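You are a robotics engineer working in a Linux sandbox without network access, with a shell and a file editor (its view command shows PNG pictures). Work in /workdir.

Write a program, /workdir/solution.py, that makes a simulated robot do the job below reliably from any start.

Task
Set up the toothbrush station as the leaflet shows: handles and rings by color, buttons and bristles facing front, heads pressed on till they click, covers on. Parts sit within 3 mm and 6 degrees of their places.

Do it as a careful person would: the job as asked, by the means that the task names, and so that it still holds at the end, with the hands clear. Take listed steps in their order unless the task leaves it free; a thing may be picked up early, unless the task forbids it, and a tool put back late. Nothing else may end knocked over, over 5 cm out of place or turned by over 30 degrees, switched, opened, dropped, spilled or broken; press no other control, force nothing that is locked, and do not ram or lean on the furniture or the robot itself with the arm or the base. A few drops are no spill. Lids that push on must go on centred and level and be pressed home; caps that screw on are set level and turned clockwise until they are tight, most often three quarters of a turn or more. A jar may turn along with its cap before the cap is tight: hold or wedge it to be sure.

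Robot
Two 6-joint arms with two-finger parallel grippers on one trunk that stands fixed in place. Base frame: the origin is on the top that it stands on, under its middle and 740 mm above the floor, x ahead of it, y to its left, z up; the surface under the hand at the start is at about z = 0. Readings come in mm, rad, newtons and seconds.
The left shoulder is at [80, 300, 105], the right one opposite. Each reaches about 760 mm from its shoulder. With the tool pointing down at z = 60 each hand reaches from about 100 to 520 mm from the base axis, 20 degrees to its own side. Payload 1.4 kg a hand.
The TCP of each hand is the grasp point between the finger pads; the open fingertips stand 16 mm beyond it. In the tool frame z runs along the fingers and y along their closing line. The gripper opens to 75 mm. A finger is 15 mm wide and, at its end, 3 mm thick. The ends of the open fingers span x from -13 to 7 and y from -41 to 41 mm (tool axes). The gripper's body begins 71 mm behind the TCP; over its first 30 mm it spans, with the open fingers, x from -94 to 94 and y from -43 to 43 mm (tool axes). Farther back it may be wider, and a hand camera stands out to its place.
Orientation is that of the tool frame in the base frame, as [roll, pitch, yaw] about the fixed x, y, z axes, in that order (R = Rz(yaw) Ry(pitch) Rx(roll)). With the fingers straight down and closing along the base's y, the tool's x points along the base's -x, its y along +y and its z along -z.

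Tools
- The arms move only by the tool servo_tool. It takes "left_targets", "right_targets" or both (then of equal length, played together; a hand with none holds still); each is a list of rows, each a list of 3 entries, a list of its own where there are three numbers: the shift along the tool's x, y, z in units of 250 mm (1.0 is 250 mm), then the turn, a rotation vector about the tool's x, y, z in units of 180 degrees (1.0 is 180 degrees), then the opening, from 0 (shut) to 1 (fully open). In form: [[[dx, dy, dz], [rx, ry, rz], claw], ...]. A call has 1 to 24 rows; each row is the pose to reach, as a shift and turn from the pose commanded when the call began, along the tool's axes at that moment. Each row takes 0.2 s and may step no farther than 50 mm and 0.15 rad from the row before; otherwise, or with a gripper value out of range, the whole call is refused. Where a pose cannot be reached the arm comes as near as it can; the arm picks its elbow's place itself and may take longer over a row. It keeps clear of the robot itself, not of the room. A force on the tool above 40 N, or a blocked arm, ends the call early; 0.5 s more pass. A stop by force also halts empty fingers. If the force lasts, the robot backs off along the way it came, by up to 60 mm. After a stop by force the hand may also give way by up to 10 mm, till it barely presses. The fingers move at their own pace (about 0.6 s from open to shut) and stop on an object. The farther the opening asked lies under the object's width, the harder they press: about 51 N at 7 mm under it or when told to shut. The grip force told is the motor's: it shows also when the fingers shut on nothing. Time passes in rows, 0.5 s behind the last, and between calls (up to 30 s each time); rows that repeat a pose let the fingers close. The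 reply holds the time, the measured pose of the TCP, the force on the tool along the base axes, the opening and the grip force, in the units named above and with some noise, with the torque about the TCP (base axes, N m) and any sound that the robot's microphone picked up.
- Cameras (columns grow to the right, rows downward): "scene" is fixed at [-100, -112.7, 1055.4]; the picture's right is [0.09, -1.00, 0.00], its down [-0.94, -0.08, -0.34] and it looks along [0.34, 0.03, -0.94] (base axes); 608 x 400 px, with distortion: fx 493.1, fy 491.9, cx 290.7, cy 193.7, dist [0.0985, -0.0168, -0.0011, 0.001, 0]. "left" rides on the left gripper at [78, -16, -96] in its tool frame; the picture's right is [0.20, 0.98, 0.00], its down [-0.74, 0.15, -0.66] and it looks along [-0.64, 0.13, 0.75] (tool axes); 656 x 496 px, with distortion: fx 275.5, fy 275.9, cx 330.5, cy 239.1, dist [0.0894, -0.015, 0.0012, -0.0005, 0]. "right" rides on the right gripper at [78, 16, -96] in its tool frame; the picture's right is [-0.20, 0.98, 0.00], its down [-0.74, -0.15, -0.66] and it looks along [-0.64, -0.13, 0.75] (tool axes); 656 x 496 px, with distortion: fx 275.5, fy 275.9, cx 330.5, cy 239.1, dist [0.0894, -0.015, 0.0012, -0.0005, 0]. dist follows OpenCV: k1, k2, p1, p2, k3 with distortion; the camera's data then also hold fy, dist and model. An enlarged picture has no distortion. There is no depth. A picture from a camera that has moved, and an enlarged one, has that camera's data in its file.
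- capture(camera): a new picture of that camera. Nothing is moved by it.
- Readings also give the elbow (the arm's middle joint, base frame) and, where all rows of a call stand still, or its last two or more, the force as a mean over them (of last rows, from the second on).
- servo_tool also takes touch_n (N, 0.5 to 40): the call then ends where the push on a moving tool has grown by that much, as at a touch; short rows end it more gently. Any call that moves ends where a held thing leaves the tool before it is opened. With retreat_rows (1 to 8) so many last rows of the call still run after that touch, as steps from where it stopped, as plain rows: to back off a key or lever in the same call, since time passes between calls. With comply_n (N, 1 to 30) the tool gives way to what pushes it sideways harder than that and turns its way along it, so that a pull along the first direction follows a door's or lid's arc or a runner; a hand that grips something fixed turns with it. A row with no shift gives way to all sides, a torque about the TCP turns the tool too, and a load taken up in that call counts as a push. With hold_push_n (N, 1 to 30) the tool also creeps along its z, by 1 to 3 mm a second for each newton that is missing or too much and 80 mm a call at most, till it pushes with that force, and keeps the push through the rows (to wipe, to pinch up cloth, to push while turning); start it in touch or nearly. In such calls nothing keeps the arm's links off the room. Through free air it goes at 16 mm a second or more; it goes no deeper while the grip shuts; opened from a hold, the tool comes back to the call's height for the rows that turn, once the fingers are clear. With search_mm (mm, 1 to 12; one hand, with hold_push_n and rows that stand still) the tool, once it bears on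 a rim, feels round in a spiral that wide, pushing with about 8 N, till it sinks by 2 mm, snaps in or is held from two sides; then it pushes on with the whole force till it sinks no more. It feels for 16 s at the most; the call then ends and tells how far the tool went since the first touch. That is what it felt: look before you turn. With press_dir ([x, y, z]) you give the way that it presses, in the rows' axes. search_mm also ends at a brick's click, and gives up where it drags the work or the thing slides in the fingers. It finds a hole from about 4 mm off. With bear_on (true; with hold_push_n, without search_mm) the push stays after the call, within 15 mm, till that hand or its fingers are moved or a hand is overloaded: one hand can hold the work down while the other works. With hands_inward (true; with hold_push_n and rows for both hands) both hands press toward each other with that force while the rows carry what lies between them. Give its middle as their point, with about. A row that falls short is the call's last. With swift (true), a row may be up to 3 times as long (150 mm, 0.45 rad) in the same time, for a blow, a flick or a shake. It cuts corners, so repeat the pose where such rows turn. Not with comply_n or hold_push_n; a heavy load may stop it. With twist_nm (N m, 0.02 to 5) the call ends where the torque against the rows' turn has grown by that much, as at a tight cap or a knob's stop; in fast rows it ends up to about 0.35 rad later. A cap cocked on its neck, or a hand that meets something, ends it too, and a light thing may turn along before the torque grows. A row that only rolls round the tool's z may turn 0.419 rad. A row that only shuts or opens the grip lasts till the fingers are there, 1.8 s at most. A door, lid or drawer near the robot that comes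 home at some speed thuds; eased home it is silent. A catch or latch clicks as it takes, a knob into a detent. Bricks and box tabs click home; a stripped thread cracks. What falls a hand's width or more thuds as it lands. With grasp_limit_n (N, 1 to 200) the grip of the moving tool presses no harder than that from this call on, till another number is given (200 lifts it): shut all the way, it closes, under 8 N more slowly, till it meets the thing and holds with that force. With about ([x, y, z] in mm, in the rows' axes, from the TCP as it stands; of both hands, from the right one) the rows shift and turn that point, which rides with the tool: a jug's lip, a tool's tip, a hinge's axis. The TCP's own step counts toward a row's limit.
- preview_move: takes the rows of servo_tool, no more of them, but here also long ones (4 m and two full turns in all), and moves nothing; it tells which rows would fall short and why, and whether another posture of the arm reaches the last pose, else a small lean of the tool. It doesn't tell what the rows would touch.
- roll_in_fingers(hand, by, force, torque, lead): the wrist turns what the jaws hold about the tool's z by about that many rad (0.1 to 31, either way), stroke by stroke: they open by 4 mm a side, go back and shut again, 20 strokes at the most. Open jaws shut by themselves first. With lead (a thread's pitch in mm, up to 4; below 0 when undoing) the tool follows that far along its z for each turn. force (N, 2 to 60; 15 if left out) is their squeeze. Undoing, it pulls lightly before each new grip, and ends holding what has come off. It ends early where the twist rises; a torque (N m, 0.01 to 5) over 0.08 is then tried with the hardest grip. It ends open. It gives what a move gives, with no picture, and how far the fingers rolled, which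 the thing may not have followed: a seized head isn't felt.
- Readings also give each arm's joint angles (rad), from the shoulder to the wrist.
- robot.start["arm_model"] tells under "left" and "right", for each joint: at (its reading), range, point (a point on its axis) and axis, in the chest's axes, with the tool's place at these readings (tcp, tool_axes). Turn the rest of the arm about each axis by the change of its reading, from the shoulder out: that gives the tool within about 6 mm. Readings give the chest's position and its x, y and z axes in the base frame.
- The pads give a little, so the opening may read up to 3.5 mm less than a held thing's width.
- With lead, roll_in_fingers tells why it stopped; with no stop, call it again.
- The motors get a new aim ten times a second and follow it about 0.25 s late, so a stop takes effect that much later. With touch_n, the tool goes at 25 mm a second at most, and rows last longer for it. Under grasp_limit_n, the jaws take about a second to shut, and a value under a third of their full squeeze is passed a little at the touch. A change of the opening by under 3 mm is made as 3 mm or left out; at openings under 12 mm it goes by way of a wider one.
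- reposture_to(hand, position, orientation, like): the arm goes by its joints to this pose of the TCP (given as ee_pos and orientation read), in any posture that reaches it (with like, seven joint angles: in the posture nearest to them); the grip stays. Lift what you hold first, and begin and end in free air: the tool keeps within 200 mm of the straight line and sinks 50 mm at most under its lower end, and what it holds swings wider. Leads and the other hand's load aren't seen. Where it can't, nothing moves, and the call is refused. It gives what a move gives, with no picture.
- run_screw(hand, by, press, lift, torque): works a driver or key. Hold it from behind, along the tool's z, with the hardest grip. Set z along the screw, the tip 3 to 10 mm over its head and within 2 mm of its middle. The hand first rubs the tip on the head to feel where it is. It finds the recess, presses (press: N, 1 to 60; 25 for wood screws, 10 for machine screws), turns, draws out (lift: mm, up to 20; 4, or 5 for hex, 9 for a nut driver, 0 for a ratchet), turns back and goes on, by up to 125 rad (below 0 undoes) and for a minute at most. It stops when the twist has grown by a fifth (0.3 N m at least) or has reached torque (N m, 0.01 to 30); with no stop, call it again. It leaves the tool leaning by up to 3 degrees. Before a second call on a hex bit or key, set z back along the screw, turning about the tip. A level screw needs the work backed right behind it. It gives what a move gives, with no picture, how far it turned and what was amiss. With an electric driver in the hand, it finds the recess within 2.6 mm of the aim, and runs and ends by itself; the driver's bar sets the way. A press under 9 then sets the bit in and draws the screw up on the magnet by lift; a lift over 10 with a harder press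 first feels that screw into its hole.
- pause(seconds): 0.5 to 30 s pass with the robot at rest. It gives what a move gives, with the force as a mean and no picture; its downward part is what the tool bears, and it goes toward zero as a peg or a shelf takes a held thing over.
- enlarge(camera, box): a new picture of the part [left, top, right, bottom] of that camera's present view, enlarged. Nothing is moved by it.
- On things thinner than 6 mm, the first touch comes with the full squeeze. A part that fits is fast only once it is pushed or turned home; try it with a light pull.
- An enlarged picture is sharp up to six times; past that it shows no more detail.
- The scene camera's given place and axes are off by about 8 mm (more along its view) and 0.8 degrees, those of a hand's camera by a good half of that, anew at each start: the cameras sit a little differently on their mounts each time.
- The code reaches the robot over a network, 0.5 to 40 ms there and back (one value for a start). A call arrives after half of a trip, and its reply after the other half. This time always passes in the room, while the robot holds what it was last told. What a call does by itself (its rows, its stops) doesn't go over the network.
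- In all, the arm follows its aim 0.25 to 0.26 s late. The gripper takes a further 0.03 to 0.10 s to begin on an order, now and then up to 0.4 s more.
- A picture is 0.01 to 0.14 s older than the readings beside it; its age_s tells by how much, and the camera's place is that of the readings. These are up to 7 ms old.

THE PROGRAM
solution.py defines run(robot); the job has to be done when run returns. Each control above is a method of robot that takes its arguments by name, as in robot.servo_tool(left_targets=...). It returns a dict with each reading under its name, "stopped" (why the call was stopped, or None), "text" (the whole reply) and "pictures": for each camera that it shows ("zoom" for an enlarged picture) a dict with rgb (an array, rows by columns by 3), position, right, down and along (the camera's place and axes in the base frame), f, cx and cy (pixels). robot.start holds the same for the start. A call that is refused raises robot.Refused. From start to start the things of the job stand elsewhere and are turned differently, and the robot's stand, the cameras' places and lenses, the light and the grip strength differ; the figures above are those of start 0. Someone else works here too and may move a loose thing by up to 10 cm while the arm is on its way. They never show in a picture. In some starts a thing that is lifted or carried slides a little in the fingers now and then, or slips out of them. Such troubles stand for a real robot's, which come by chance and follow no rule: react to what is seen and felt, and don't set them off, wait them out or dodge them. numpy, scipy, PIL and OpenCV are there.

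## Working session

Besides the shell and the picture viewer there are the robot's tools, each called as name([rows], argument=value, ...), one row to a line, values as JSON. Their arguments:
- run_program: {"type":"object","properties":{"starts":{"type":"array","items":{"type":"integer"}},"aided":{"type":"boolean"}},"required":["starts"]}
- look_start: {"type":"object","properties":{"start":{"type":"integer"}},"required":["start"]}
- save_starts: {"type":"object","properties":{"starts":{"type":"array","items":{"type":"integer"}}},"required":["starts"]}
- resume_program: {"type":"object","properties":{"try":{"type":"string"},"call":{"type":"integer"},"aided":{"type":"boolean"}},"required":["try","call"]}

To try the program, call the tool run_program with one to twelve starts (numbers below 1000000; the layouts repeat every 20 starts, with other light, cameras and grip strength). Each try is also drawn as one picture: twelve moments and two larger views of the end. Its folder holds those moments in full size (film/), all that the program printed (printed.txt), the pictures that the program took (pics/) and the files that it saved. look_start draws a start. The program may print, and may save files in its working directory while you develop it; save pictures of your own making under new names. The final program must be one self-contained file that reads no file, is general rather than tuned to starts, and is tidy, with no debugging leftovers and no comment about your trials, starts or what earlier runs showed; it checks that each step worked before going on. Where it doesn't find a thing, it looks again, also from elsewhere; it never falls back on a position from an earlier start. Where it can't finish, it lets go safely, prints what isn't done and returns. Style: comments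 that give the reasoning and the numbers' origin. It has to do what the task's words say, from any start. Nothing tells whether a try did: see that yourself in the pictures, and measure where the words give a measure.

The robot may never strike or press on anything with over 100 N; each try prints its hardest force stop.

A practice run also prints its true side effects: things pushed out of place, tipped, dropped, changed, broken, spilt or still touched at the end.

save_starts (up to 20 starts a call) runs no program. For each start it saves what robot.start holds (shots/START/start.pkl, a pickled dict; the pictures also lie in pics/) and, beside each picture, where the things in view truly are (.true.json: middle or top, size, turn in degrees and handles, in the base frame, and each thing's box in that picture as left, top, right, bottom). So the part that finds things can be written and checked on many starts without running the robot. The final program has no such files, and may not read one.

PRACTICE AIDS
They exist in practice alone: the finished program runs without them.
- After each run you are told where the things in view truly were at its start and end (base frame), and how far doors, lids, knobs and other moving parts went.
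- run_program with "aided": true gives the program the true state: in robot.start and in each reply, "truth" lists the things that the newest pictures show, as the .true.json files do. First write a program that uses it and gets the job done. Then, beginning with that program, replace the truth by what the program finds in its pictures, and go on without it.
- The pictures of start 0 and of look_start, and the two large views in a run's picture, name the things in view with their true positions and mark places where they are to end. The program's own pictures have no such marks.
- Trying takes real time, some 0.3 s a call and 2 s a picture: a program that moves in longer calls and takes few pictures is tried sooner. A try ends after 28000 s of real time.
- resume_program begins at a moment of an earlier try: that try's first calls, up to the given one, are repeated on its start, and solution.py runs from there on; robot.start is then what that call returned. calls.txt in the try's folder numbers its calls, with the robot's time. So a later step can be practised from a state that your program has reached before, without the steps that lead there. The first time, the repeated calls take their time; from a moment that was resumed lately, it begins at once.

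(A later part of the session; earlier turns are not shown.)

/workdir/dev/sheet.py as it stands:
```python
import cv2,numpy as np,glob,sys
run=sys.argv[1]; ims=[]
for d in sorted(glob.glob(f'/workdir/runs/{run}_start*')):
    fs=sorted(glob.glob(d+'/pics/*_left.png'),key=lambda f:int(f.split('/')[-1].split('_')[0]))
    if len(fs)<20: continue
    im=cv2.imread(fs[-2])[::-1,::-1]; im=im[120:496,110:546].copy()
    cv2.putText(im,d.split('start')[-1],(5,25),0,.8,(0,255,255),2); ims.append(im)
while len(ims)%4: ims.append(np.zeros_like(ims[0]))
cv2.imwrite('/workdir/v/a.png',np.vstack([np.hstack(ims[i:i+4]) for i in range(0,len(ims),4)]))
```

run_program(starts=[152,153,154,155,156,157,158,159,160,161,162,163], aided=false)

```text
start 152: the program ran to its end; ended at 1387 s after 1127 calls; force stops 0; side effects: none; picture: runs/046_start152/film.png
truly, at the start (base frame, mm): toothbrush station middle [274.0, -131.0, 18.0], turned -101.0 degrees; drip insert middle [240.0, -430.0, 12.0], turned -90.0 degrees; rinsing tumbler middle [337.0, -496.0, 40.0], turned -90.0 degrees; travel toothpaste middle [337.0, -360.0, 47.0], turned -90.0 degrees; floss pot middle [335.0, -565.0, 17.0], turned -56.0 degrees; blue brush handle middle [403.0, 160.0, 74.0], turned -90.0 degrees; blue name ring middle [282.0, 220.0, 9.0], turned -90.0 degrees; bristle cover middle [225.0, 280.0, 19.0], turned -90.0 degrees; pink brush handle middle [403.0, 280.0, 74.0], turned -90.0 degrees; pink name ring middle [282.0, 100.0, 9.0], turned -90.0 degrees; bristle cover middle [225.0, 220.0, 19.0], turned -90.0 degrees; green brush handle middle [403.0, 100.0, 74.0], turned -90.0 degrees; green name ring middle [282.0, 280.0, 9.0], turned -90.0 degrees; bristle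 cover middle [225.0, 160.0, 19.0], turned -90.0 degrees; orange brush handle middle [403.0, 220.0, 74.0], turned -90.0 degrees; orange name ring middle [282.0, 160.0, 9.0], turned -90.0 degrees
truly, at the end (base frame, mm): toothbrush station middle [214.0, -19.0, 18.0], turned -179.0 degrees; drip insert middle [213.0, 11.0, 20.0], turned -179.0 degrees; rinsing tumbler middle [267.0, 13.0, 52.0], turned -48.0 degrees; travel toothpaste middle [206.0, 11.0, 59.0], turned 180.0 degrees; floss pot middle [153.0, 10.0, 33.0], turned -23.0 degrees; blue brush handle middle [311.0, -55.0, 82.0], turned -180.0 degrees; blue name ring middle [311.0, -55.0, 129.0], turned 160.0 degrees; bristle cover middle [119.0, -56.0, 188.0], turned -180.0 degrees; pink brush handle middle [247.0, -56.0, 82.0], turned -179.0 degrees; pink name ring middle [247.0, -55.0, 129.0], turned -132.0 degrees; bristle cover middle [182.0, -54.0, 188.0], turned -178.0 degrees; green brush handle middle [183.0, -58.0, 82.0], turned -180.0 degrees; green name ring middle [183.0, -58.0, 129.0], turned 153.0 degrees; bristle cover middle [310.0, -50.0, 188.0], turned -179.0 degrees; orange brush handle middle [119.0, -59.0, 82.0], turned -179.0 degrees; orange name ring middle [119.0, -59.0, 129.0], turned -144.0 degrees
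The station is set up.

start 153: the program ran to its end; ended at 1796 s after 1533 calls; force stops 0; side effects: none; picture: runs/046_start153/film.png
truly, at the start (base frame, mm): toothbrush station middle [198.0, -27.0, 18.0], turned -76.0 degrees; drip insert middle [183.0, -363.0, 12.0], turned -83.0 degrees; rinsing tumbler middle [287.0, -417.0, 40.0], turned -83.0 degrees; travel toothpaste middle [270.0, -282.0, 47.0], turned -83.0 degrees; floss pot middle [278.0, -347.0, 21.0], turned -83.0 degrees; blue brush handle middle [353.0, 260.0, 74.0], turned -90.0 degrees; blue name ring middle [232.0, 320.0, 9.0], turned -90.0 degrees; bristle cover middle [175.0, 380.0, 19.0], turned -90.0 degrees; pink brush handle middle [353.0, 380.0, 74.0], turned -90.0 degrees; pink name ring middle [232.0, 200.0, 9.0], turned -90.0 degrees; bristle cover middle [175.0, 320.0, 19.0], turned -90.0 degrees; green brush handle middle [353.0, 200.0, 74.0], turned -90.0 degrees; green name ring middle [223.0, 371.0, 9.0], turned -138.0 degrees; bristle cover middle [175.0, 260.0, 19.0], turned -90.0 degrees; orange brush handle middle [353.0, 320.0, 74.0], turned -90.0 degrees; orange name ring middle [232.0, 260.0, 9.0], turned -90.0 degrees
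truly, at the end (base frame, mm): toothbrush station middle [205.0, 80.0, 18.0], turned -179.0 degrees; drip insert middle [206.0, 108.0, 20.0], turned -179.0 degrees; rinsing tumbler middle [261.0, 110.0, 52.0], turned -63.0 degrees; travel toothpaste middle [199.0, 109.0, 59.0], turned -3.0 degrees; floss pot middle [145.0, 106.0, 33.0], turned -24.0 degrees; blue brush handle middle [301.0, 44.0, 82.0], turned 179.0 degrees; blue name ring middle [301.0, 44.0, 129.0], turned 131.0 degrees; bristle cover middle [302.0, 49.0, 188.0], turned -178.0 degrees; pink brush handle middle [238.0, 43.0, 82.0], turned -180.0 degrees; pink name ring middle [238.0, 44.0, 129.0], turned -117.0 degrees; bristle cover middle [175.0, 45.0, 188.0], turned -178.0 degrees; green brush handle middle [174.0, 41.0, 82.0], turned -180.0 degrees; green name ring middle [174.0, 41.0, 129.0], turned 75.0 degrees; bristle cover middle [109.0, 44.0, 188.0], turned 180.0 degrees; orange brush handle middle [109.0, 41.0, 82.0], turned -179.0 degrees; orange name ring middle [109.0, 41.0, 129.0], turned -125.0 degrees
The station is set up.

start 154: the program ran to its end; ended at 1543 s after 1314 calls; force stops 0; side effects: none; picture: runs/046_start154/film.png
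truly, at the start (base frame, mm): toothbrush station middle [312.0, -68.0, 18.0], turned 9.0 degrees; drip insert middle [239.0, -430.0, 12.0], turned -89.0 degrees; rinsing tumbler middle [337.0, -494.0, 40.0], turned -89.0 degrees; travel toothpaste middle [334.0, -358.0, 47.0], turned -89.0 degrees; floss pot middle [336.0, -424.0, 21.0], turned -89.0 degrees; blue brush handle middle [403.0, 160.0, 74.0], turned -90.0 degrees; blue name ring middle [282.0, 220.0, 9.0], turned -90.0 degrees; bristle cover middle [225.0, 280.0, 19.0], turned -90.0 degrees; pink brush handle middle [403.0, 280.0, 74.0], turned -90.0 degrees; pink name ring middle [282.0, 100.0, 9.0], turned -90.0 degrees; bristle cover middle [225.0, 220.0, 19.0], turned -90.0 degrees; green brush handle middle [403.0, 100.0, 74.0], turned -90.0 degrees; green name ring middle [282.0, 280.0, 9.0], turned -90.0 degrees; bristle cover middle [225.0, 160.0, 19.0], turned -90.0 degrees; orange brush handle middle [403.0, 220.0, 74.0], turned -90.0 degrees; orange name ring middle [270.0, 180.0, 9.0], turned -62.0 degrees
truly, at the end (base frame, mm): toothbrush station middle [227.0, -23.0, 18.0], turned -178.0 degrees; drip insert middle [225.0, 7.0, 20.0], turned -178.0 degrees; rinsing tumbler middle [280.0, 10.0, 52.0], turned -39.0 degrees; travel toothpaste middle [219.0, 8.0, 59.0], turned 1.0 degrees; floss pot middle [164.0, 5.0, 33.0], turned -43.0 degrees; blue brush handle middle [324.0, -56.0, 82.0], turned -178.0 degrees; blue name ring middle [323.0, -56.0, 129.0], turned -144.0 degrees; bristle cover middle [132.0, -62.0, 188.0], turned -179.0 degrees; pink brush handle middle [260.0, -59.0, 82.0], turned -178.0 degrees; pink name ring middle [261.0, -59.0, 129.0], turned -125.0 degrees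; bristle cover middle [195.0, -59.0, 188.0], turned -178.0 degrees; green brush handle middle [196.0, -62.0, 82.0], turned -180.0 degrees; green name ring middle [196.0, -62.0, 129.0], turned 162.0 degrees; bristle cover middle [324.0, -54.0, 188.0], turned -179.0 degrees; orange brush handle middle [132.0, -65.0, 82.0], turned -179.0 degrees; orange name ring middle [132.0, -64.0, 129.0], turned -68.0 degrees
The station is set up.

start 155: the program ran to its end; ended at 1598 s after 1418 calls; force stops 0; side effects: none; picture: runs/046_start155/film.png
truly, at the start (base frame, mm): toothbrush station middle [259.0, -123.0, 18.0], turned -71.0 degrees; drip insert middle [235.0, -485.0, 12.0], turned -72.0 degrees; rinsing tumbler middle [334.0, -517.0, 40.0], turned 25.0 degrees; travel toothpaste middle [306.0, -388.0, 47.0], turned -72.0 degrees; floss pot middle [326.0, -450.0, 21.0], turned -72.0 degrees; blue brush handle middle [403.0, 160.0, 74.0], turned -90.0 degrees; blue name ring middle [282.0, 220.0, 9.0], turned -90.0 degrees; bristle cover middle [221.0, 260.0, 19.0], turned -1.0 degrees; pink brush handle middle [403.0, 280.0, 74.0], turned -90.0 degrees; pink name ring middle [282.0, 100.0, 9.0], turned -90.0 degrees; bristle cover middle [225.0, 220.0, 19.0], turned -90.0 degrees; green brush handle middle [403.0, 100.0, 74.0], turned -90.0 degrees; green name ring middle [282.0, 280.0, 9.0], turned -90.0 degrees; bristle cover middle [234.0, 165.0, 19.0], turned 44.0 degrees; orange brush handle middle [403.0, 220.0, 74.0], turned -90.0 degrees; orange name ring middle [282.0, 160.0, 9.0], turned -90.0 degrees
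truly, at the end (base frame, mm): toothbrush station middle [211.0, -19.0, 18.0], turned 178.0 degrees; drip insert middle [211.0, 11.0, 20.0], turned 178.0 degrees; rinsing tumbler middle [266.0, 10.0, 52.0], turned 68.0 degrees; travel toothpaste middle [204.0, 12.0, 59.0], turned 178.0 degrees; floss pot middle [152.0, 13.0, 33.0], turned -32.0 degrees; blue brush handle middle [306.0, -59.0, 82.0], turned 178.0 degrees; blue name ring middle [306.0, -59.0, 129.0], turned 159.0 degrees; bristle cover middle [113.0, -49.0, 188.0], turned 179.0 degrees; pink brush handle middle [242.0, -57.0, 82.0], turned 179.0 degrees; pink name ring middle [242.0, -57.0, 129.0], turned -130.0 degrees; bristle cover middle [241.0, -53.0, 188.0], turned 178.0 degrees; green brush handle middle [178.0, -56.0, 82.0], turned 178.0 degrees; green name ring middle [177.0, -56.0, 129.0], turned -163.0 degrees; bristle cover middle [177.0, -52.0, 188.0], turned -2.0 degrees; orange brush handle middle [115.0, -54.0, 82.0], turned 177.0 degrees; orange name ring middle [115.0, -54.0, 129.0], turned -134.0 degrees
The station is set up.

start 156: the program ran to its end; ended at 1469 s after 1221 calls; force stops 0; side effects: none; picture: runs/046_start156/film.png
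truly, at the start (base frame, mm): toothbrush station middle [284.0, -131.0, 18.0], turned -104.0 degrees; drip insert middle [240.0, -430.0, 12.0], turned -90.0 degrees; rinsing tumbler middle [337.0, -496.0, 40.0], turned -90.0 degrees; travel toothpaste middle [337.0, -360.0, 47.0], turned -90.0 degrees; floss pot middle [337.0, -426.0, 21.0], turned -90.0 degrees; blue brush handle middle [403.0, 160.0, 74.0], turned -90.0 degrees; blue name ring middle [282.0, 220.0, 9.0], turned -90.0 degrees; bristle cover middle [225.0, 280.0, 19.0], turned -90.0 degrees; pink brush handle middle [403.0, 280.0, 74.0], turned -90.0 degrees; pink name ring middle [282.0, 100.0, 9.0], turned -90.0 degrees; bristle cover middle [225.0, 220.0, 19.0], turned -90.0 degrees; green brush handle middle [403.0, 100.0, 74.0], turned -90.0 degrees; green name ring middle [269.0, 260.0, 9.0], turned 145.0 degrees; bristle cover middle [225.0, 160.0, 19.0], turned -90.0 degrees; orange brush handle middle [403.0, 220.0, 74.0], turned -90.0 degrees; orange name ring middle [277.0, 142.0, 9.0], turned -99.0 degrees
truly, at the end (base frame, mm): toothbrush station middle [221.0, -19.0, 18.0], turned -179.0 degrees; drip insert middle [221.0, 11.0, 20.0], turned -179.0 degrees; rinsing tumbler middle [276.0, 12.0, 52.0], turned -56.0 degrees; travel toothpaste middle [214.0, 11.0, 59.0], turned 178.0 degrees; floss pot middle [160.0, 10.0, 33.0], turned -49.0 degrees; blue brush handle middle [318.0, -56.0, 82.0], turned 178.0 degrees; blue name ring middle [318.0, -56.0, 129.0], turned -146.0 degrees; bristle cover middle [125.0, -55.0, 188.0], turned 179.0 degrees; pink brush handle middle [253.0, -57.0, 82.0], turned 179.0 degrees; pink name ring middle [254.0, -58.0, 129.0], turned -136.0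 degrees; bristle cover middle [188.0, -54.0, 188.0], turned 179.0 degrees; green brush handle middle [189.0, -58.0, 82.0], turned -179.0 degrees; green name ring middle [189.0, -57.0, 129.0], turned 50.0 degrees; bristle cover middle [317.0, -51.0, 188.0], turned -179.0 degrees; orange brush handle middle [125.0, -59.0, 82.0], turned -180.0 degrees; orange name ring middle [125.0, -59.0, 129.0], turned 180.0 degrees
The station is set up.

start 157: the program ran to its end; ended at 1416 s after 1159 calls; force stops 0; side effects: none; picture: runs/046_start157/film.png
truly, at the start (base frame, mm): toothbrush station middle [247.0, -115.0, 18.0], turned -83.0 degrees; drip insert middle [190.0, -430.0, 12.0], turned -90.0 degrees; rinsing tumbler middle [234.0, -569.0, 36.0], turned 62.0 degrees; travel toothpaste middle [287.0, -360.0, 47.0], turned -90.0 degrees; floss pot middle [287.0, -426.0, 21.0], turned -90.0 degrees; blue brush handle middle [353.0, 160.0, 74.0], turned -90.0 degrees; blue name ring middle [232.0, 220.0, 9.0], turned -90.0 degrees; bristle cover middle [191.0, 261.0, 19.0], turned 84.0 degrees; pink brush handle middle [353.0, 280.0, 74.0], turned -90.0 degrees; pink name ring middle [232.0, 100.0, 9.0], turned -90.0 degrees; bristle cover middle [175.0, 220.0, 19.0], turned -90.0 degrees; green brush handle middle [353.0, 100.0, 74.0], turned -90.0 degrees; green name ring middle [232.0, 280.0, 9.0], turned -90.0 degrees; bristle cover middle [175.0, 160.0, 19.0], turned -90.0 degrees; orange brush handle middle [353.0, 220.0, 74.0], turned -90.0 degrees; orange name ring middle [232.0, 160.0, 9.0], turned -90.0 degrees
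truly, at the end (base frame, mm): toothbrush station middle [225.0, -16.0, 18.0], turned -178.0 degrees; drip insert middle [225.0, 14.0, 20.0], turned -179.0 degrees; rinsing tumbler middle [280.0, 14.0, 52.0], turned 134.0 degrees; travel toothpaste middle [218.0, 14.0, 59.0], turned -179.0 degrees; floss pot middle [165.0, 13.0, 33.0], turned 6.0 degrees; blue brush handle middle [322.0, -51.0, 82.0], turned 180.0 degrees; blue name ring middle [323.0, -51.0, 129.0], turned 152.0 degrees; bristle cover middle [129.0, -52.0, 188.0], turned 1.0 degrees; pink brush handle middle [259.0, -53.0, 82.0], turned -179.0 degrees; pink name ring middle [259.0, -53.0, 129.0], turned -108.0 degrees; bristle cover middle [195.0, -50.0, 188.0], turned -178.0 degrees; green brush handle middle [194.0, -54.0, 82.0], turned -178.0 degrees; green name ring middle [194.0, -54.0, 129.0], turned 133.0 degrees; bristle cover middle [321.0, -47.0, 188.0], turned -178.0 degrees; orange brush handle middle [130.0, -56.0, 82.0], turned -180.0 degrees; orange name ring middle [130.0, -56.0, 129.0], turned 161.0 degrees
The station is set up.

start 158: the program ran to its end; ended at 1440 s after 1171 calls; force stops 0; side effects: none; picture: runs/046_start158/film.png
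truly, at the start (base frame, mm): toothbrush station middle [307.0, -129.0, 18.0], turned -107.0 degrees; drip insert middle [233.0, -434.0, 12.0], turned -93.0 degrees; rinsing tumbler middle [327.0, -505.0, 40.0], turned -93.0 degrees; travel toothpaste middle [334.0, -369.0, 47.0], turned -93.0 degrees; floss pot middle [330.0, -435.0, 21.0], turned -93.0 degrees; blue brush handle middle [403.0, 169.0, 74.0], turned -90.0 degrees; blue name ring middle [282.0, 229.0, 9.0], turned -90.0 degrees; bristle cover middle [225.0, 289.0, 19.0], turned -90.0 degrees; pink brush handle middle [403.0, 289.0, 74.0], turned -90.0 degrees; pink name ring middle [282.0, 109.0, 9.0], turned -90.0 degrees; bristle cover middle [225.0, 229.0, 19.0], turned -90.0 degrees; green brush handle middle [403.0, 109.0, 74.0], turned -90.0 degrees; green name ring middle [282.0, 289.0, 9.0], turned -90.0 degrees; bristle cover middle [225.0, 169.0, 19.0], turned -90.0 degrees; orange brush handle middle [403.0, 229.0, 74.0], turned -90.0 degrees; orange name ring middle [271.0, 167.0, 9.0], turned 174.0 degrees
truly, at the end (base frame, mm): toothbrush station middle [221.0, -9.0, 18.0], turned 177.0 degrees; drip insert middle [223.0, 20.0, 20.0], turned 177.0 degrees; rinsing tumbler middle [278.0, 19.0, 52.0], turned -51.0 degrees; travel toothpaste middle [217.0, 22.0, 59.0], turned -3.0 degrees; floss pot middle [164.0, 22.0, 33.0], turned -66.0 degrees; blue brush handle middle [315.0, -51.0, 82.0], turned 177.0 degrees; blue name ring middle [315.0, -52.0, 129.0], turned 158.0 degrees; bristle cover middle [125.0, -40.0, 188.0], turned 176.0 degrees; pink brush handle middle [251.0, -49.0, 82.0], turned 176.0 degrees; pink name ring middle [251.0, -48.0, 129.0], turned -132.0 degrees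; bristle cover middle [186.0, -42.0, 188.0], turned 178.0 degrees; green brush handle middle [187.0, -46.0, 82.0], turned 176.0 degrees; green name ring middle [187.0, -46.0, 129.0], turned 160.0 degrees; bristle cover middle [315.0, -48.0, 188.0], turned 177.0 degrees; orange brush handle middle [124.0, -43.0, 82.0], turned 176.0 degrees; orange name ring middle [124.0, -43.0, 129.0], turned 62.0 degrees
The station is set up.

start 159: the program ran to its end; ended at 1558 s after 1297 calls; force stops 0; side effects: none; picture: runs/046_start159/film.png
truly, at the start (base frame, mm): toothbrush station middle [276.0, -127.0, 18.0], turned -69.0 degrees; drip insert middle [233.0, -433.0, 12.0], turned -82.0 degrees; rinsing tumbler middle [338.0, -485.0, 40.0], turned -82.0 degrees; travel toothpaste middle [320.0, -350.0, 47.0], turned -82.0 degrees; floss pot middle [329.0, -416.0, 21.0], turned -82.0 degrees; blue brush handle middle [403.0, 160.0, 74.0], turned -90.0 degrees; blue name ring middle [282.0, 220.0, 9.0], turned -90.0 degrees; bristle cover middle [225.0, 280.0, 19.0], turned -90.0 degrees; pink brush handle middle [403.0, 280.0, 74.0], turned -90.0 degrees; pink name ring middle [282.0, 100.0, 9.0], turned -90.0 degrees; bristle cover middle [236.0, 230.0, 19.0], turned -1.0 degrees; green brush handle middle [403.0, 100.0, 74.0], turned -90.0 degrees; green name ring middle [282.0, 280.0, 9.0], turned -90.0 degrees; bristle cover middle [220.0, 146.0, 19.0], turned 139.0 degrees; orange brush handle middle [403.0, 220.0, 74.0], turned -90.0 degrees; orange name ring middle [263.0, 143.0, 9.0], turned -34.0 degrees
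truly, at the end (base frame, mm): toothbrush station middle [222.0, -25.0, 18.0], turned -179.0 degrees; drip insert middle [222.0, 4.0, 20.0], turned -179.0 degrees; rinsing tumbler middle [276.0, 5.0, 52.0], turned -40.0 degrees; travel toothpaste middle [215.0, 5.0, 59.0], turned 0.0 degrees; floss pot middle [162.0, 4.0, 33.0], turned -36.0 degrees; blue brush handle middle [318.0, -62.0, 82.0], turned -179.0 degrees; blue name ring middle [318.0, -62.0, 129.0], turned 169.0 degrees; bristle cover middle [125.0, -60.0, 188.0], turned -179.0 degrees; pink brush handle middle [254.0, -63.0, 82.0], turned -179.0 degrees; pink name ring middle [254.0, -62.0, 129.0], turned -127.0 degrees; bristle cover middle [190.0, -60.0, 188.0], turned 0.0 degrees; green brush handle middle [190.0, -63.0, 82.0], turned -179.0 degrees; green name ring middle [190.0, -63.0, 129.0], turned 159.0 degrees; bristle cover middle [255.0, -58.0, 188.0], turned -180.0 degrees; orange brush handle middle [126.0, -65.0, 82.0], turned -179.0 degrees; orange name ring middle [126.0, -64.0, 129.0], turned -86.0 degrees
The station is set up.

start 160: the program ran to its end; ended at 1501 s after 1266 calls; force stops 0; side effects: none; picture: runs/046_start160/film.png
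truly, at the start (base frame, mm): toothbrush station middle [306.0, -97.0, 18.0], turned -84.0 degrees; drip insert middle [236.0, -435.0, 12.0], turned -101.0 degrees; rinsing tumbler middle [318.0, -518.0, 40.0], turned -101.0 degrees; travel toothpaste middle [345.0, -385.0, 47.0], turned -101.0 degrees; floss pot middle [332.0, -450.0, 21.0], turned -101.0 degrees; blue brush handle middle [403.0, 160.0, 74.0], turned -90.0 degrees; blue name ring middle [282.0, 220.0, 9.0], turned -90.0 degrees; bristle cover middle [222.0, 265.0, 19.0], turned 28.0 degrees; pink brush handle middle [403.0, 280.0, 74.0], turned -90.0 degrees; pink name ring middle [282.0, 100.0, 9.0], turned -90.0 degrees; bristle cover middle [225.0, 220.0, 19.0], turned -90.0 degrees; green brush handle middle [403.0, 100.0, 74.0], turned -90.0 degrees; green name ring middle [282.0, 280.0, 9.0], turned -90.0 degrees; bristle cover middle [225.0, 160.0, 19.0], turned -90.0 degrees; orange brush handle middle [403.0, 220.0, 74.0], turned -90.0 degrees; orange name ring middle [282.0, 160.0, 9.0], turned -90.0 degrees
truly, at the end (base frame, mm): toothbrush station middle [208.0, -23.0, 18.0], turned 178.0 degrees; drip insert middle [210.0, 7.0, 20.0], turned 178.0 degrees; rinsing tumbler middle [265.0, 5.0, 52.0], turned -68.0 degrees; travel toothpaste middle [203.0, 8.0, 59.0], turned -3.0 degrees; floss pot middle [149.0, 10.0, 33.0], turned -49.0 degrees; blue brush handle middle [303.0, -65.0, 82.0], turned 178.0 degrees; blue name ring middle [302.0, -65.0, 129.0], turned 160.0 degrees; bristle cover middle [112.0, -53.0, 188.0], turned -2.0 degrees; pink brush handle middle [239.0, -62.0, 82.0], turned 177.0 degrees; pink name ring middle [240.0, -62.0, 129.0], turned -122.0 degrees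; bristle cover middle [176.0, -58.0, 188.0], turned 176.0 degrees; green brush handle middle [175.0, -60.0, 82.0], turned 178.0 degrees; green name ring middle [175.0, -60.0, 129.0], turned -169.0 degrees; bristle cover middle [302.0, -60.0, 188.0], turned 177.0 degrees; orange brush handle middle [111.0, -58.0, 82.0], turned 178.0 degrees; orange name ring middle [111.0, -58.0, 129.0], turned -155.0 degrees
The station is set up.

start 161: the program ran to its end; ended at 1551 s after 1261 calls; force stops 0; side effects: none; picture: runs/046_start161/film.png
truly, at the start (base frame, mm): toothbrush station middle [275.0, -80.0, 18.0], turned -16.0 degrees; drip insert middle [235.0, -459.0, 12.0], turned -82.0 degrees; rinsing tumbler middle [320.0, -529.0, 40.0], turned 113.0 degrees; travel toothpaste middle [320.0, -376.0, 47.0], turned -82.0 degrees; floss pot middle [309.0, -437.0, 21.0], turned 26.0 degrees; blue brush handle middle [403.0, 160.0, 74.0], turned -90.0 degrees; blue name ring middle [282.0, 220.0, 9.0], turned -90.0 degrees; bristle cover middle [212.0, 283.0, 19.0], turned 11.0 degrees; pink brush handle middle [403.0, 280.0, 74.0], turned -90.0 degrees; pink name ring middle [276.0, 107.0, 9.0], turned -73.0 degrees; bristle cover middle [225.0, 220.0, 19.0], turned -90.0 degrees; green brush handle middle [403.0, 100.0, 74.0], turned -90.0 degrees; green name ring middle [282.0, 280.0, 9.0], turned -90.0 degrees; bristle cover middle [225.0, 160.0, 19.0], turned -90.0 degrees; orange brush handle middle [403.0, 220.0, 74.0], turned -90.0 degrees; orange name ring middle [288.0, 175.0, 9.0], turned 151.0 degrees
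truly, at the end (base frame, mm): toothbrush station middle [206.0, -22.0, 18.0], turned -180.0 degrees; drip insert middle [206.0, 8.0, 20.0], turned -180.0 degrees; rinsing tumbler middle [261.0, 8.0, 52.0], turned 161.0 degrees; travel toothpaste middle [200.0, 9.0, 59.0], turned -1.0 degrees; floss pot middle [145.0, 9.0, 33.0], turned 72.0 degrees; blue brush handle middle [302.0, -59.0, 82.0], turned 180.0 degrees; blue name ring middle [303.0, -59.0, 129.0], turned -146.0 degrees; bristle cover middle [110.0, -57.0, 188.0], turned 178.0 degrees; pink brush handle middle [238.0, -59.0, 82.0], turned 180.0 degrees; pink name ring middle [238.0, -59.0, 129.0], turned -129.0 degrees; bristle cover middle [175.0, -56.0, 188.0], turned 178.0 degrees; green brush handle middle [175.0, -60.0, 82.0], turned -179.0 degrees; green name ring middle [175.0, -59.0, 129.0], turned 162.0 degrees; bristle cover middle [302.0, -55.0, 188.0], turned 179.0 degrees; orange brush handle middle [111.0, -60.0, 82.0], turned 180.0 degrees; orange name ring middle [111.0, -60.0, 129.0], turned 88.0 degrees
The station is set up.

start 162: the program ran to its end; ended at 1695 s after 1441 calls; force stops 0; side effects: none; picture: runs/046_start162/film.png
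truly, at the start (base frame, mm): toothbrush station middle [303.0, -217.0, 18.0], turned -91.0 degrees; drip insert middle [236.0, -555.0, 12.0], turned -82.0 degrees; rinsing tumbler middle [341.0, -608.0, 40.0], turned -82.0 degrees; travel toothpaste middle [323.0, -473.0, 47.0], turned -82.0 degrees; floss pot middle [332.0, -538.0, 21.0], turned -82.0 degrees; blue brush handle middle [401.0, 65.0, 74.0], turned -88.0 degrees; blue name ring middle [279.0, 122.0, 9.0], turned -88.0 degrees; bristle cover middle [220.0, 180.0, 19.0], turned -88.0 degrees; pink brush handle middle [398.0, 185.0, 74.0], turned -88.0 degrees; pink name ring middle [282.0, 2.0, 9.0], turned -88.0 degrees; bristle cover middle [206.0, 128.0, 19.0], turned 37.0 degrees; green brush handle middle [403.0, 5.0, 74.0], turned -88.0 degrees; green name ring middle [266.0, 164.0, 9.0], turned 104.0 degrees; bristle cover middle [223.0, 80.0, 19.0], turned -124.0 degrees; orange brush handle middle [400.0, 125.0, 74.0], turned -88.0 degrees; orange name ring middle [280.0, 62.0, 9.0], turned -88.0 degrees
truly, at the end (base frame, mm): toothbrush station middle [212.0, -109.0, 18.0], turned -179.0 degrees; drip insert middle [210.0, -79.0, 20.0], turned -179.0 degrees; rinsing tumbler middle [265.0, -78.0, 52.0], turned -21.0 degrees; travel toothpaste middle [204.0, -79.0, 59.0], turned -179.0 degrees; floss pot middle [150.0, -80.0, 33.0], turned -42.0 degrees; blue brush handle middle [308.0, -145.0, 82.0], turned -178.0 degrees; blue name ring middle [308.0, -145.0, 129.0], turned -132.0 degrees; bristle cover middle [245.0, -143.0, 188.0], turned -179.0 degrees; pink brush handle middle [244.0, -146.0, 82.0], turned -178.0 degrees; pink name ring middle [244.0, -145.0, 129.0], turned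 -125.0 degrees; bristle cover middle [115.0, -146.0, 188.0], turned 1.0 degrees; green brush handle middle [181.0, -148.0, 82.0], turned -179.0 degrees; green name ring middle [181.0, -147.0, 129.0], turned 16.0 degrees; bristle cover middle [309.0, -141.0, 188.0], turned -180.0 degrees; orange brush handle middle [116.0, -149.0, 82.0], turned -179.0 degrees; orange name ring middle [116.0, -150.0, 129.0], turned -126.0 degrees
The station is set up.

start 163: the program ran to its end; ended at 1403 s after 1155 calls; force stops 0; side effects: none; picture: runs/046_start163/film.png
truly, at the start (base frame, mm): toothbrush station middle [292.0, -64.0, 18.0], turned 164.0 degrees; drip insert middle [232.0, -452.0, 12.0], turned -95.0 degrees; rinsing tumbler middle [323.0, -526.0, 40.0], turned -95.0 degrees; travel toothpaste middle [335.0, -391.0, 47.0], turned -95.0 degrees; floss pot middle [329.0, -457.0, 21.0], turned -95.0 degrees; blue brush handle middle [403.0, 160.0, 74.0], turned -90.0 degrees; blue name ring middle [282.0, 220.0, 9.0], turned -90.0 degrees; bristle cover middle [227.0, 295.0, 19.0], turned -26.0 degrees; pink brush handle middle [403.0, 280.0, 74.0], turned -90.0 degrees; pink name ring middle [282.0, 100.0, 9.0], turned -90.0 degrees; bristle cover middle [244.0, 213.0, 19.0], turned 129.0 degrees; green brush handle middle [403.0, 100.0, 74.0], turned -90.0 degrees; green name ring middle [270.0, 291.0, 9.0], turned 34.0 degrees; bristle cover middle [225.0, 160.0, 19.0], turned -90.0 degrees; orange brush handle middle [403.0, 220.0, 74.0], turned -90.0 degrees; orange name ring middle [282.0, 160.0, 9.0], turned -90.0 degrees
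truly, at the end (base frame, mm): toothbrush station middle [207.0, -18.0, 18.0], turned -178.0 degrees; drip insert middle [206.0, 12.0, 20.0], turned -178.0 degrees; rinsing tumbler middle [262.0, 15.0, 52.0], turned -56.0 degrees; travel toothpaste middle [199.0, 12.0, 59.0], turned 1.0 degrees; floss pot middle [146.0, 11.0, 33.0], turned -45.0 degrees; blue brush handle middle [305.0, -52.0, 82.0], turned -179.0 degrees; blue name ring middle [304.0, -53.0, 129.0], turned 156.0 degrees; bristle cover middle [112.0, -55.0, 188.0], turned -180.0 degrees; pink brush handle middle [240.0, -55.0, 82.0], turned -179.0 degrees; pink name ring middle [240.0, -54.0, 129.0], turned -129.0 degrees; bristle cover middle [240.0, -52.0, 188.0], turned 2.0 degrees; green brush handle middle [176.0, -56.0, 82.0], turned -178.0 degrees; green name ring middle [176.0, -56.0, 129.0], turned -26.0 degrees; bristle cover middle [305.0, -49.0, 188.0], turned -179.0 degrees; orange brush handle middle [112.0, -58.0, 82.0], turned -178.0 degrees; orange name ring middle [112.0, -59.0, 129.0], turned -148.0 degrees
The station is set up.
```

```bash
cd /workdir && cmp solution.py bak/solution_run046.py && cmp solution.py runs/046_start152/solution.py && echo same && python3 dev/ends.py <<'E'
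152 214 -19 -179|213 11 20 -179|267 13 52|206 11 59 180|153 10 33|311 -55 82 -180 311 -55 129 247 -56 82 -179 247 -55 129 183 -58 82 -180 183 -58 129 119 -59 82 -179 119 -59 129|119 -56 188 -180 182 -54 188 -178 310 -50 188 -179
153 205 80 -179|206 108 20 -179|261 110 52|199 109 59 -3|145 106 33|301 44 82 179 301 44 129 238 43 82 -180 238 44 129 174 41 82 -180 174 41 129 109 41 82 -179 109 41 129|302 49 188 -178 175 45 188 -178 109 44 188 180
154 227 -23 -178|225 7 20 -178|280 10 52|219 8 59 1|164 5 33|324 -56 82 -178 323 -56 129 260 -59 82 -178 261 -59 129 196 -62 82 -180 196 -62 129 132 -65 82 -179 132 -64 129|132 -62 188 -179 195 -59 188 -178 324 -54 188 -179
155 211 -19 178|211 11 20 178|266 10 52|204 12 59 178|152 13 33|306 -59 82 178 306 -59 129 242 -57 82 179 242 -57 129 178 -56 82 178 177 -56 129 115 -54 82 177 115 -54 129|113 -49 188 179 241 -53 188 178 177 -52 188 -2
156 221 -19 -179|221 11 20 -179|276 12 52|214 11 59 178|160 10 33|318 -56 82 178 318 -56 129 253 -57 82 179 254 -58 129 189 -58 82 -179 189 -57 129 125 -59 82 -180 125 -59 129|125 -55 188 179 188 -54 188 179 317 -51 188 -179
157 225 -16 -178|225 14 20 -179|280 14 52|218 14 59 -179|165 13 33|322 -51 82 180 323 -51 129 259 -53 82 -179 259 -53 129 194 -54 82 -178 194 -54 129 130 -56 82 -180 130 -56 129|129 -52 188 1 195 -50 188 -178 321 -47 188 -178
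158 221 -9 177|223 20 20 177|278 19 52|217 22 59 -3|164 22 33|315 -51 82 177 315 -52 129 251 -49 82 176 251 -48 129 187 -46 82 176 187 -46 129 124 -43 82 176 124 -43 129|125 -40 188 176 186 -42 188 178 315 -48 188 177
159 222 -25 -179|222 4 20 -179|276 5 52|215 5 59 0|162 4 33|318 -62 82 -179 318 -62 129 254 -63 82 -179 254 -62 129 190 -63 82 -179 190 -63 129 126 -65 82 -179 126 -64 129|125 -60 188 -179 190 -60 188 0 255 -58 188 -180
160 208 -23 178|210 7 20 178|265 5 52|203 8 59 -3|149 10 33|303 -65 82 178 302 -65 129 239 -62 82 177 240 -62 129 175 -60 82 178 175 -60 129 111 -58 82 178 111 -58 129|112 -53 188 -2 176 -58 188 176 302 -60 188 177
161 206 -22 -180|206 8 20 -180|261 8 52|200 9 59 -1|145 9 33|302 -59 82 180 303 -59 129 238 -59 82 180 238 -59 129 175 -60 82 -179 175 -59 129 111 -60 82 180 111 -60 129|110 -57 188 178 175 -56 188 178 302 -55 188 179
162 212 -109 -179|210 -79 20 -179|265 -78 52|204 -79 59 -179|150 -80 33|308 -145 82 -178 308 -145 129 244 -146 82 -178 244 -145 129 181 -148 82 -179 181 -147 129 116 -149 82 -179 116 -150 129|245 -143 188 -179 115 -146 188 1 309 -141 188 -180
163 207 -18 -178|206 12 20 -178|262 15 52|199 12 59 1|146 11 33|305 -52 82 -179 304 -53 129 240 -55 82 -179 240 -54 129 176 -56 82 -178 176 -56 129 112 -58 82 -178 112 -59 129|112 -55 188 -180 240 -52 188 2 305 -49 188 -179
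E
python3 dev/sheet.py 046 && echo sheet; head -c 600 runs/046_start153/calls.txt; grep -il "snap\|thud\|slip" runs/046_start15*/*.txt
```

```text
same
152 sundries [0.6 2.1 1.6 0.7] handles 0.6 rings 1.0 covers 2.4 z 0.0 yaw 1.0
153 sundries [2.2 1.6 0.7 2.6] handles 1.0 rings 1.0 covers 2.4 z 0.0 yaw 4.0
154 sundries [1.1 1.8 1.9 2.1] handles 1.6 rings 1.0 covers 1.2 z 0.0 yaw 2.0
155 sundries [1.1 1.7 2.4 0.3] handles 1.4 rings 1.0 covers 2.2 z 0.0 yaw 1.0
156 sundries [0.7 0.7 0.7 0.7] handles 0.9 rings 1.4 covers 1.7 z 0.0 yaw 3.0
157 sundries [1.1 1.8 0.6 1.8] handles 1.4 rings 1.0 covers 2.7 z 0.0 yaw 2.0
158 sundries [0.7 1.4 1.2 2.2] handles 1.4 rings 1.0 covers 2.0 z 0.0 yaw 1.0
159 sundries [0.8 0.7 0.7 0.7] handles 0.9 rings 1.0 covers 2.3 z 0.0 yaw 1.0
160 sundries [1.1 1.1 1.2 1.3] handles 0.8 rings 1.0 covers 2.0 z 0.0 yaw 2.0
161 sundries [0.4 0.4 1.4 1.7] handles 1.0 rings 1.0 covers 2.0 z 0.0 yaw 2.0
162 sundries [1.5 1.5 1.6 1.6] handles 0.8 rings 1.0 covers 1.7 z 0.0 yaw 1.0
163 sundries [0.4 1.8 1.2 1.5] handles 1.4 rings 1.4 covers 1.4 z 0.0 yaw 2.0
sheet
1 1.8 s servo_tool
2 4.5 s servo_tool
3 4.5 s capture
4 9.0 s servo_tool
5 9.0 s capture
6 14.5 s servo_tool
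7 14.5 s capture
8 18.4 s servo_tool
9 18.4 s capture
10 22.4 s servo_tool
11 22.4 s capture
12 27.1 s servo_tool
13 28.6 s servo_tool
14 31.9 s servo_tool
15 31.9 s capture
16 36.4 s servo_tool
17 36.4 s capture
18 41.1 s servo_tool
19 41.1 s capture
20 46.0 s servo_tool
21 49.7 s servo_tool
22 49.7 s capture
23 54.5 s servo_tool
24 57.0 s servo_tool
25 57.0 s capture
26 57.2 s enlarge
27 57.8 s enlarge
28 58.5 s enlarge
29 59.0 s enlarge
30 62.0 s servo_tool
31 67.9 s servo_tool
32 69
```

View /workdir/v/a.png

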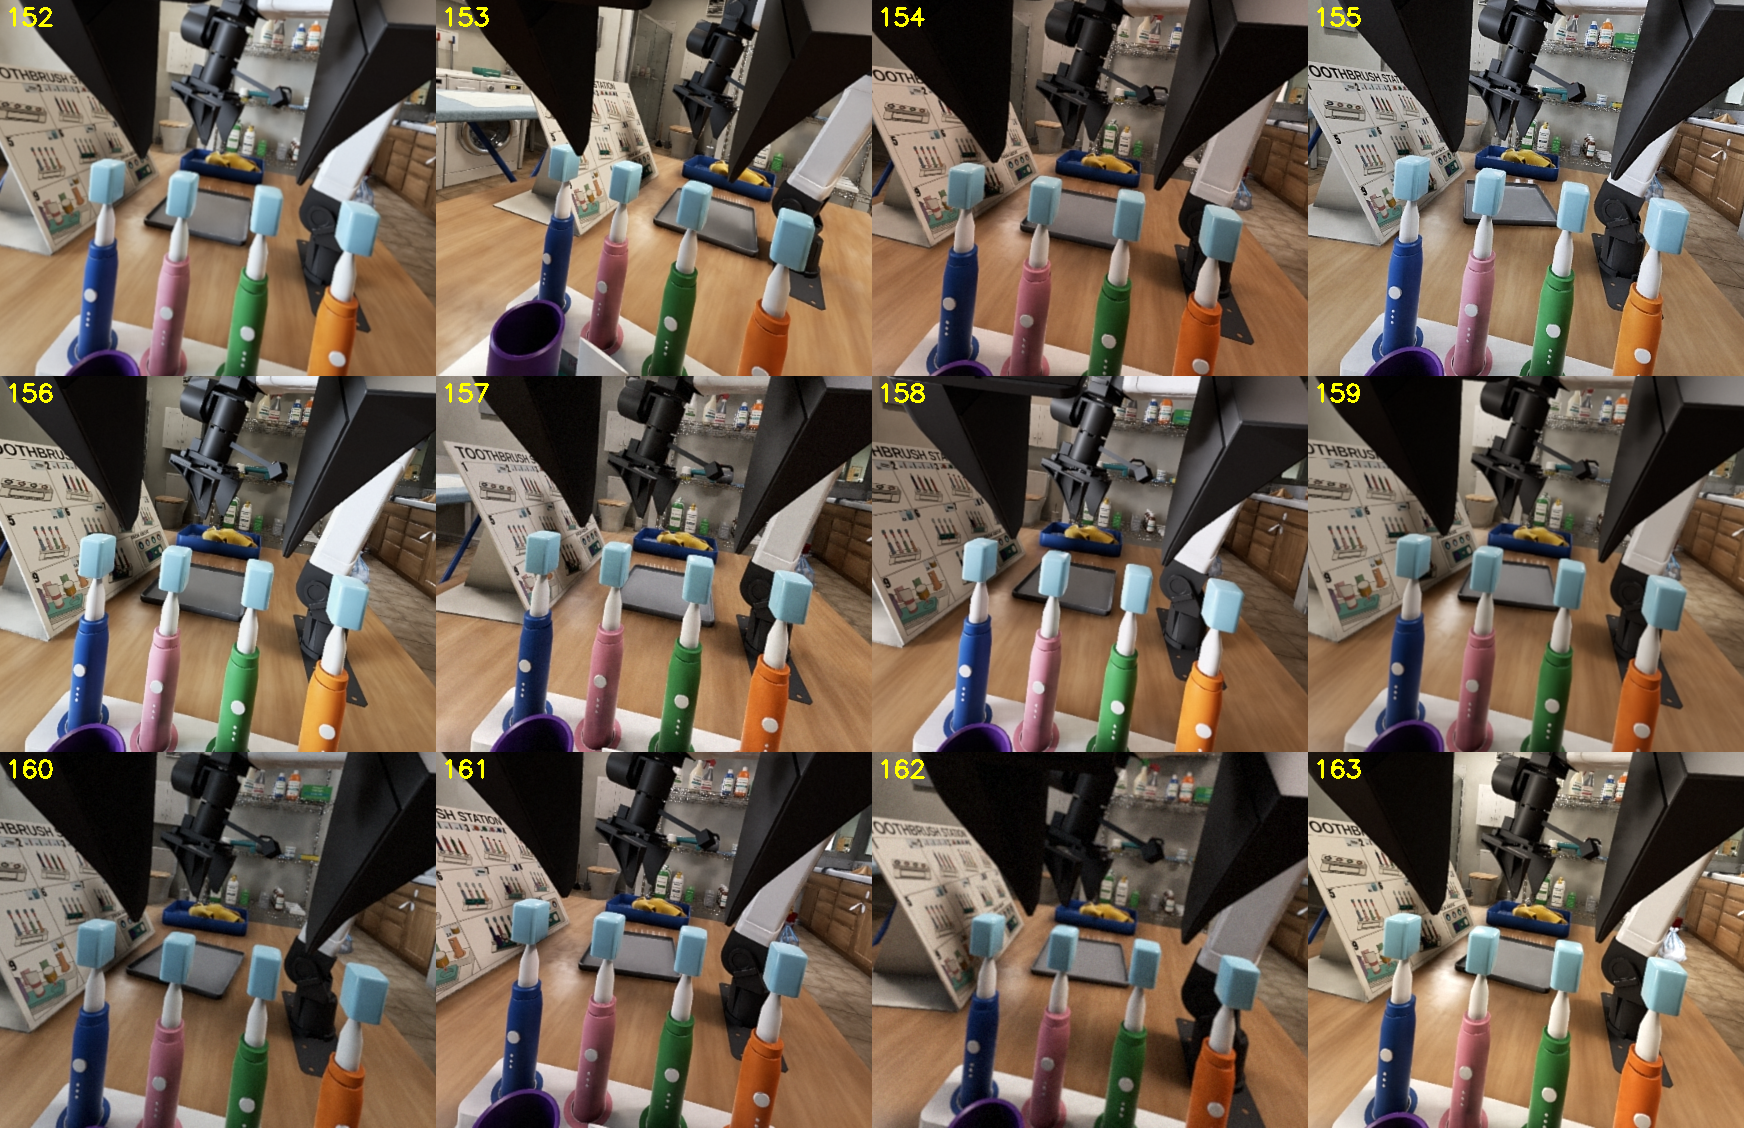

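View /workdir/runs/046_start153/film.png

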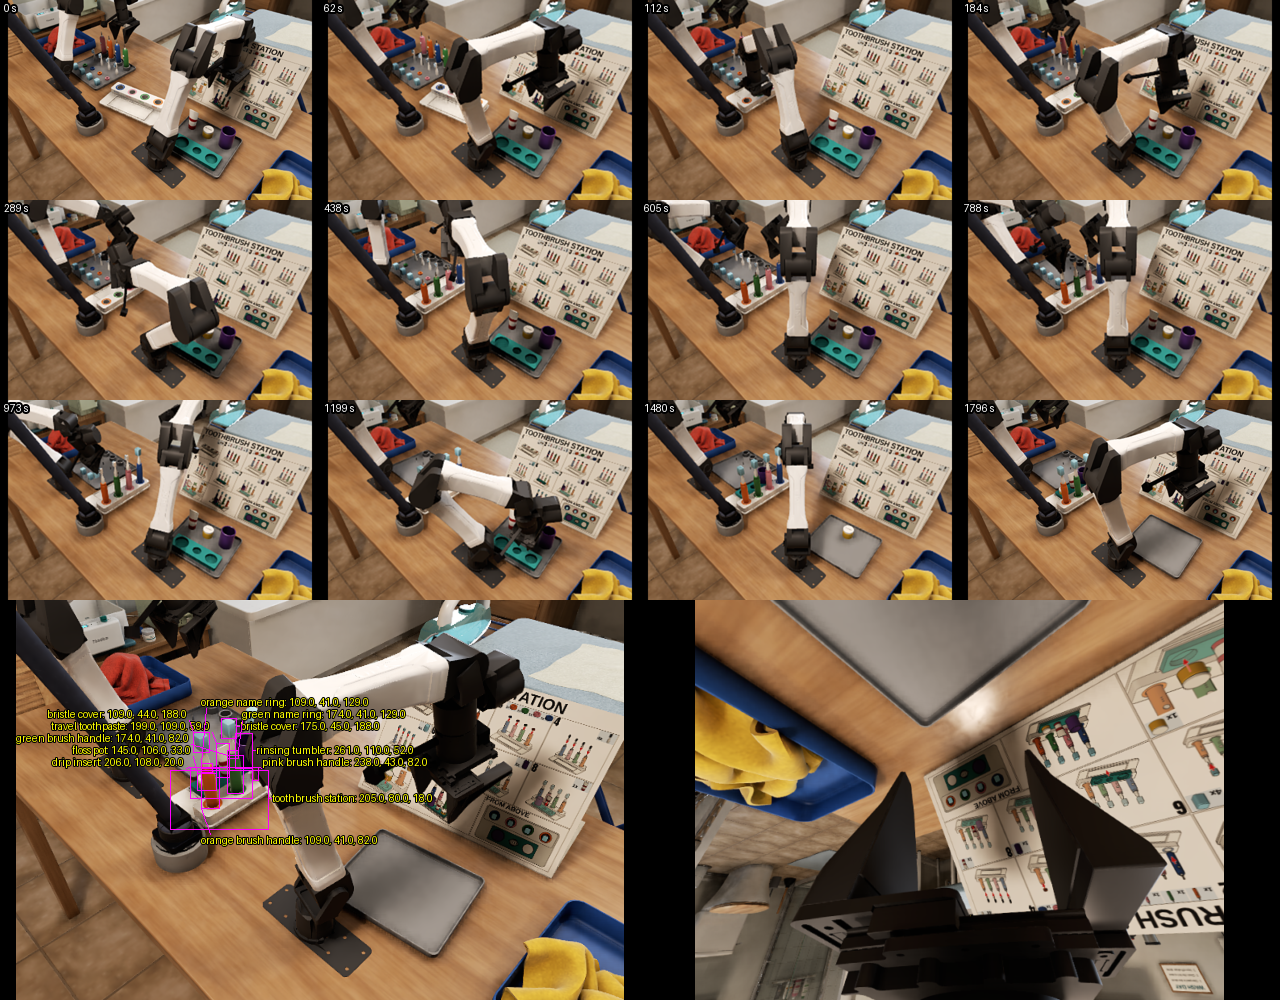

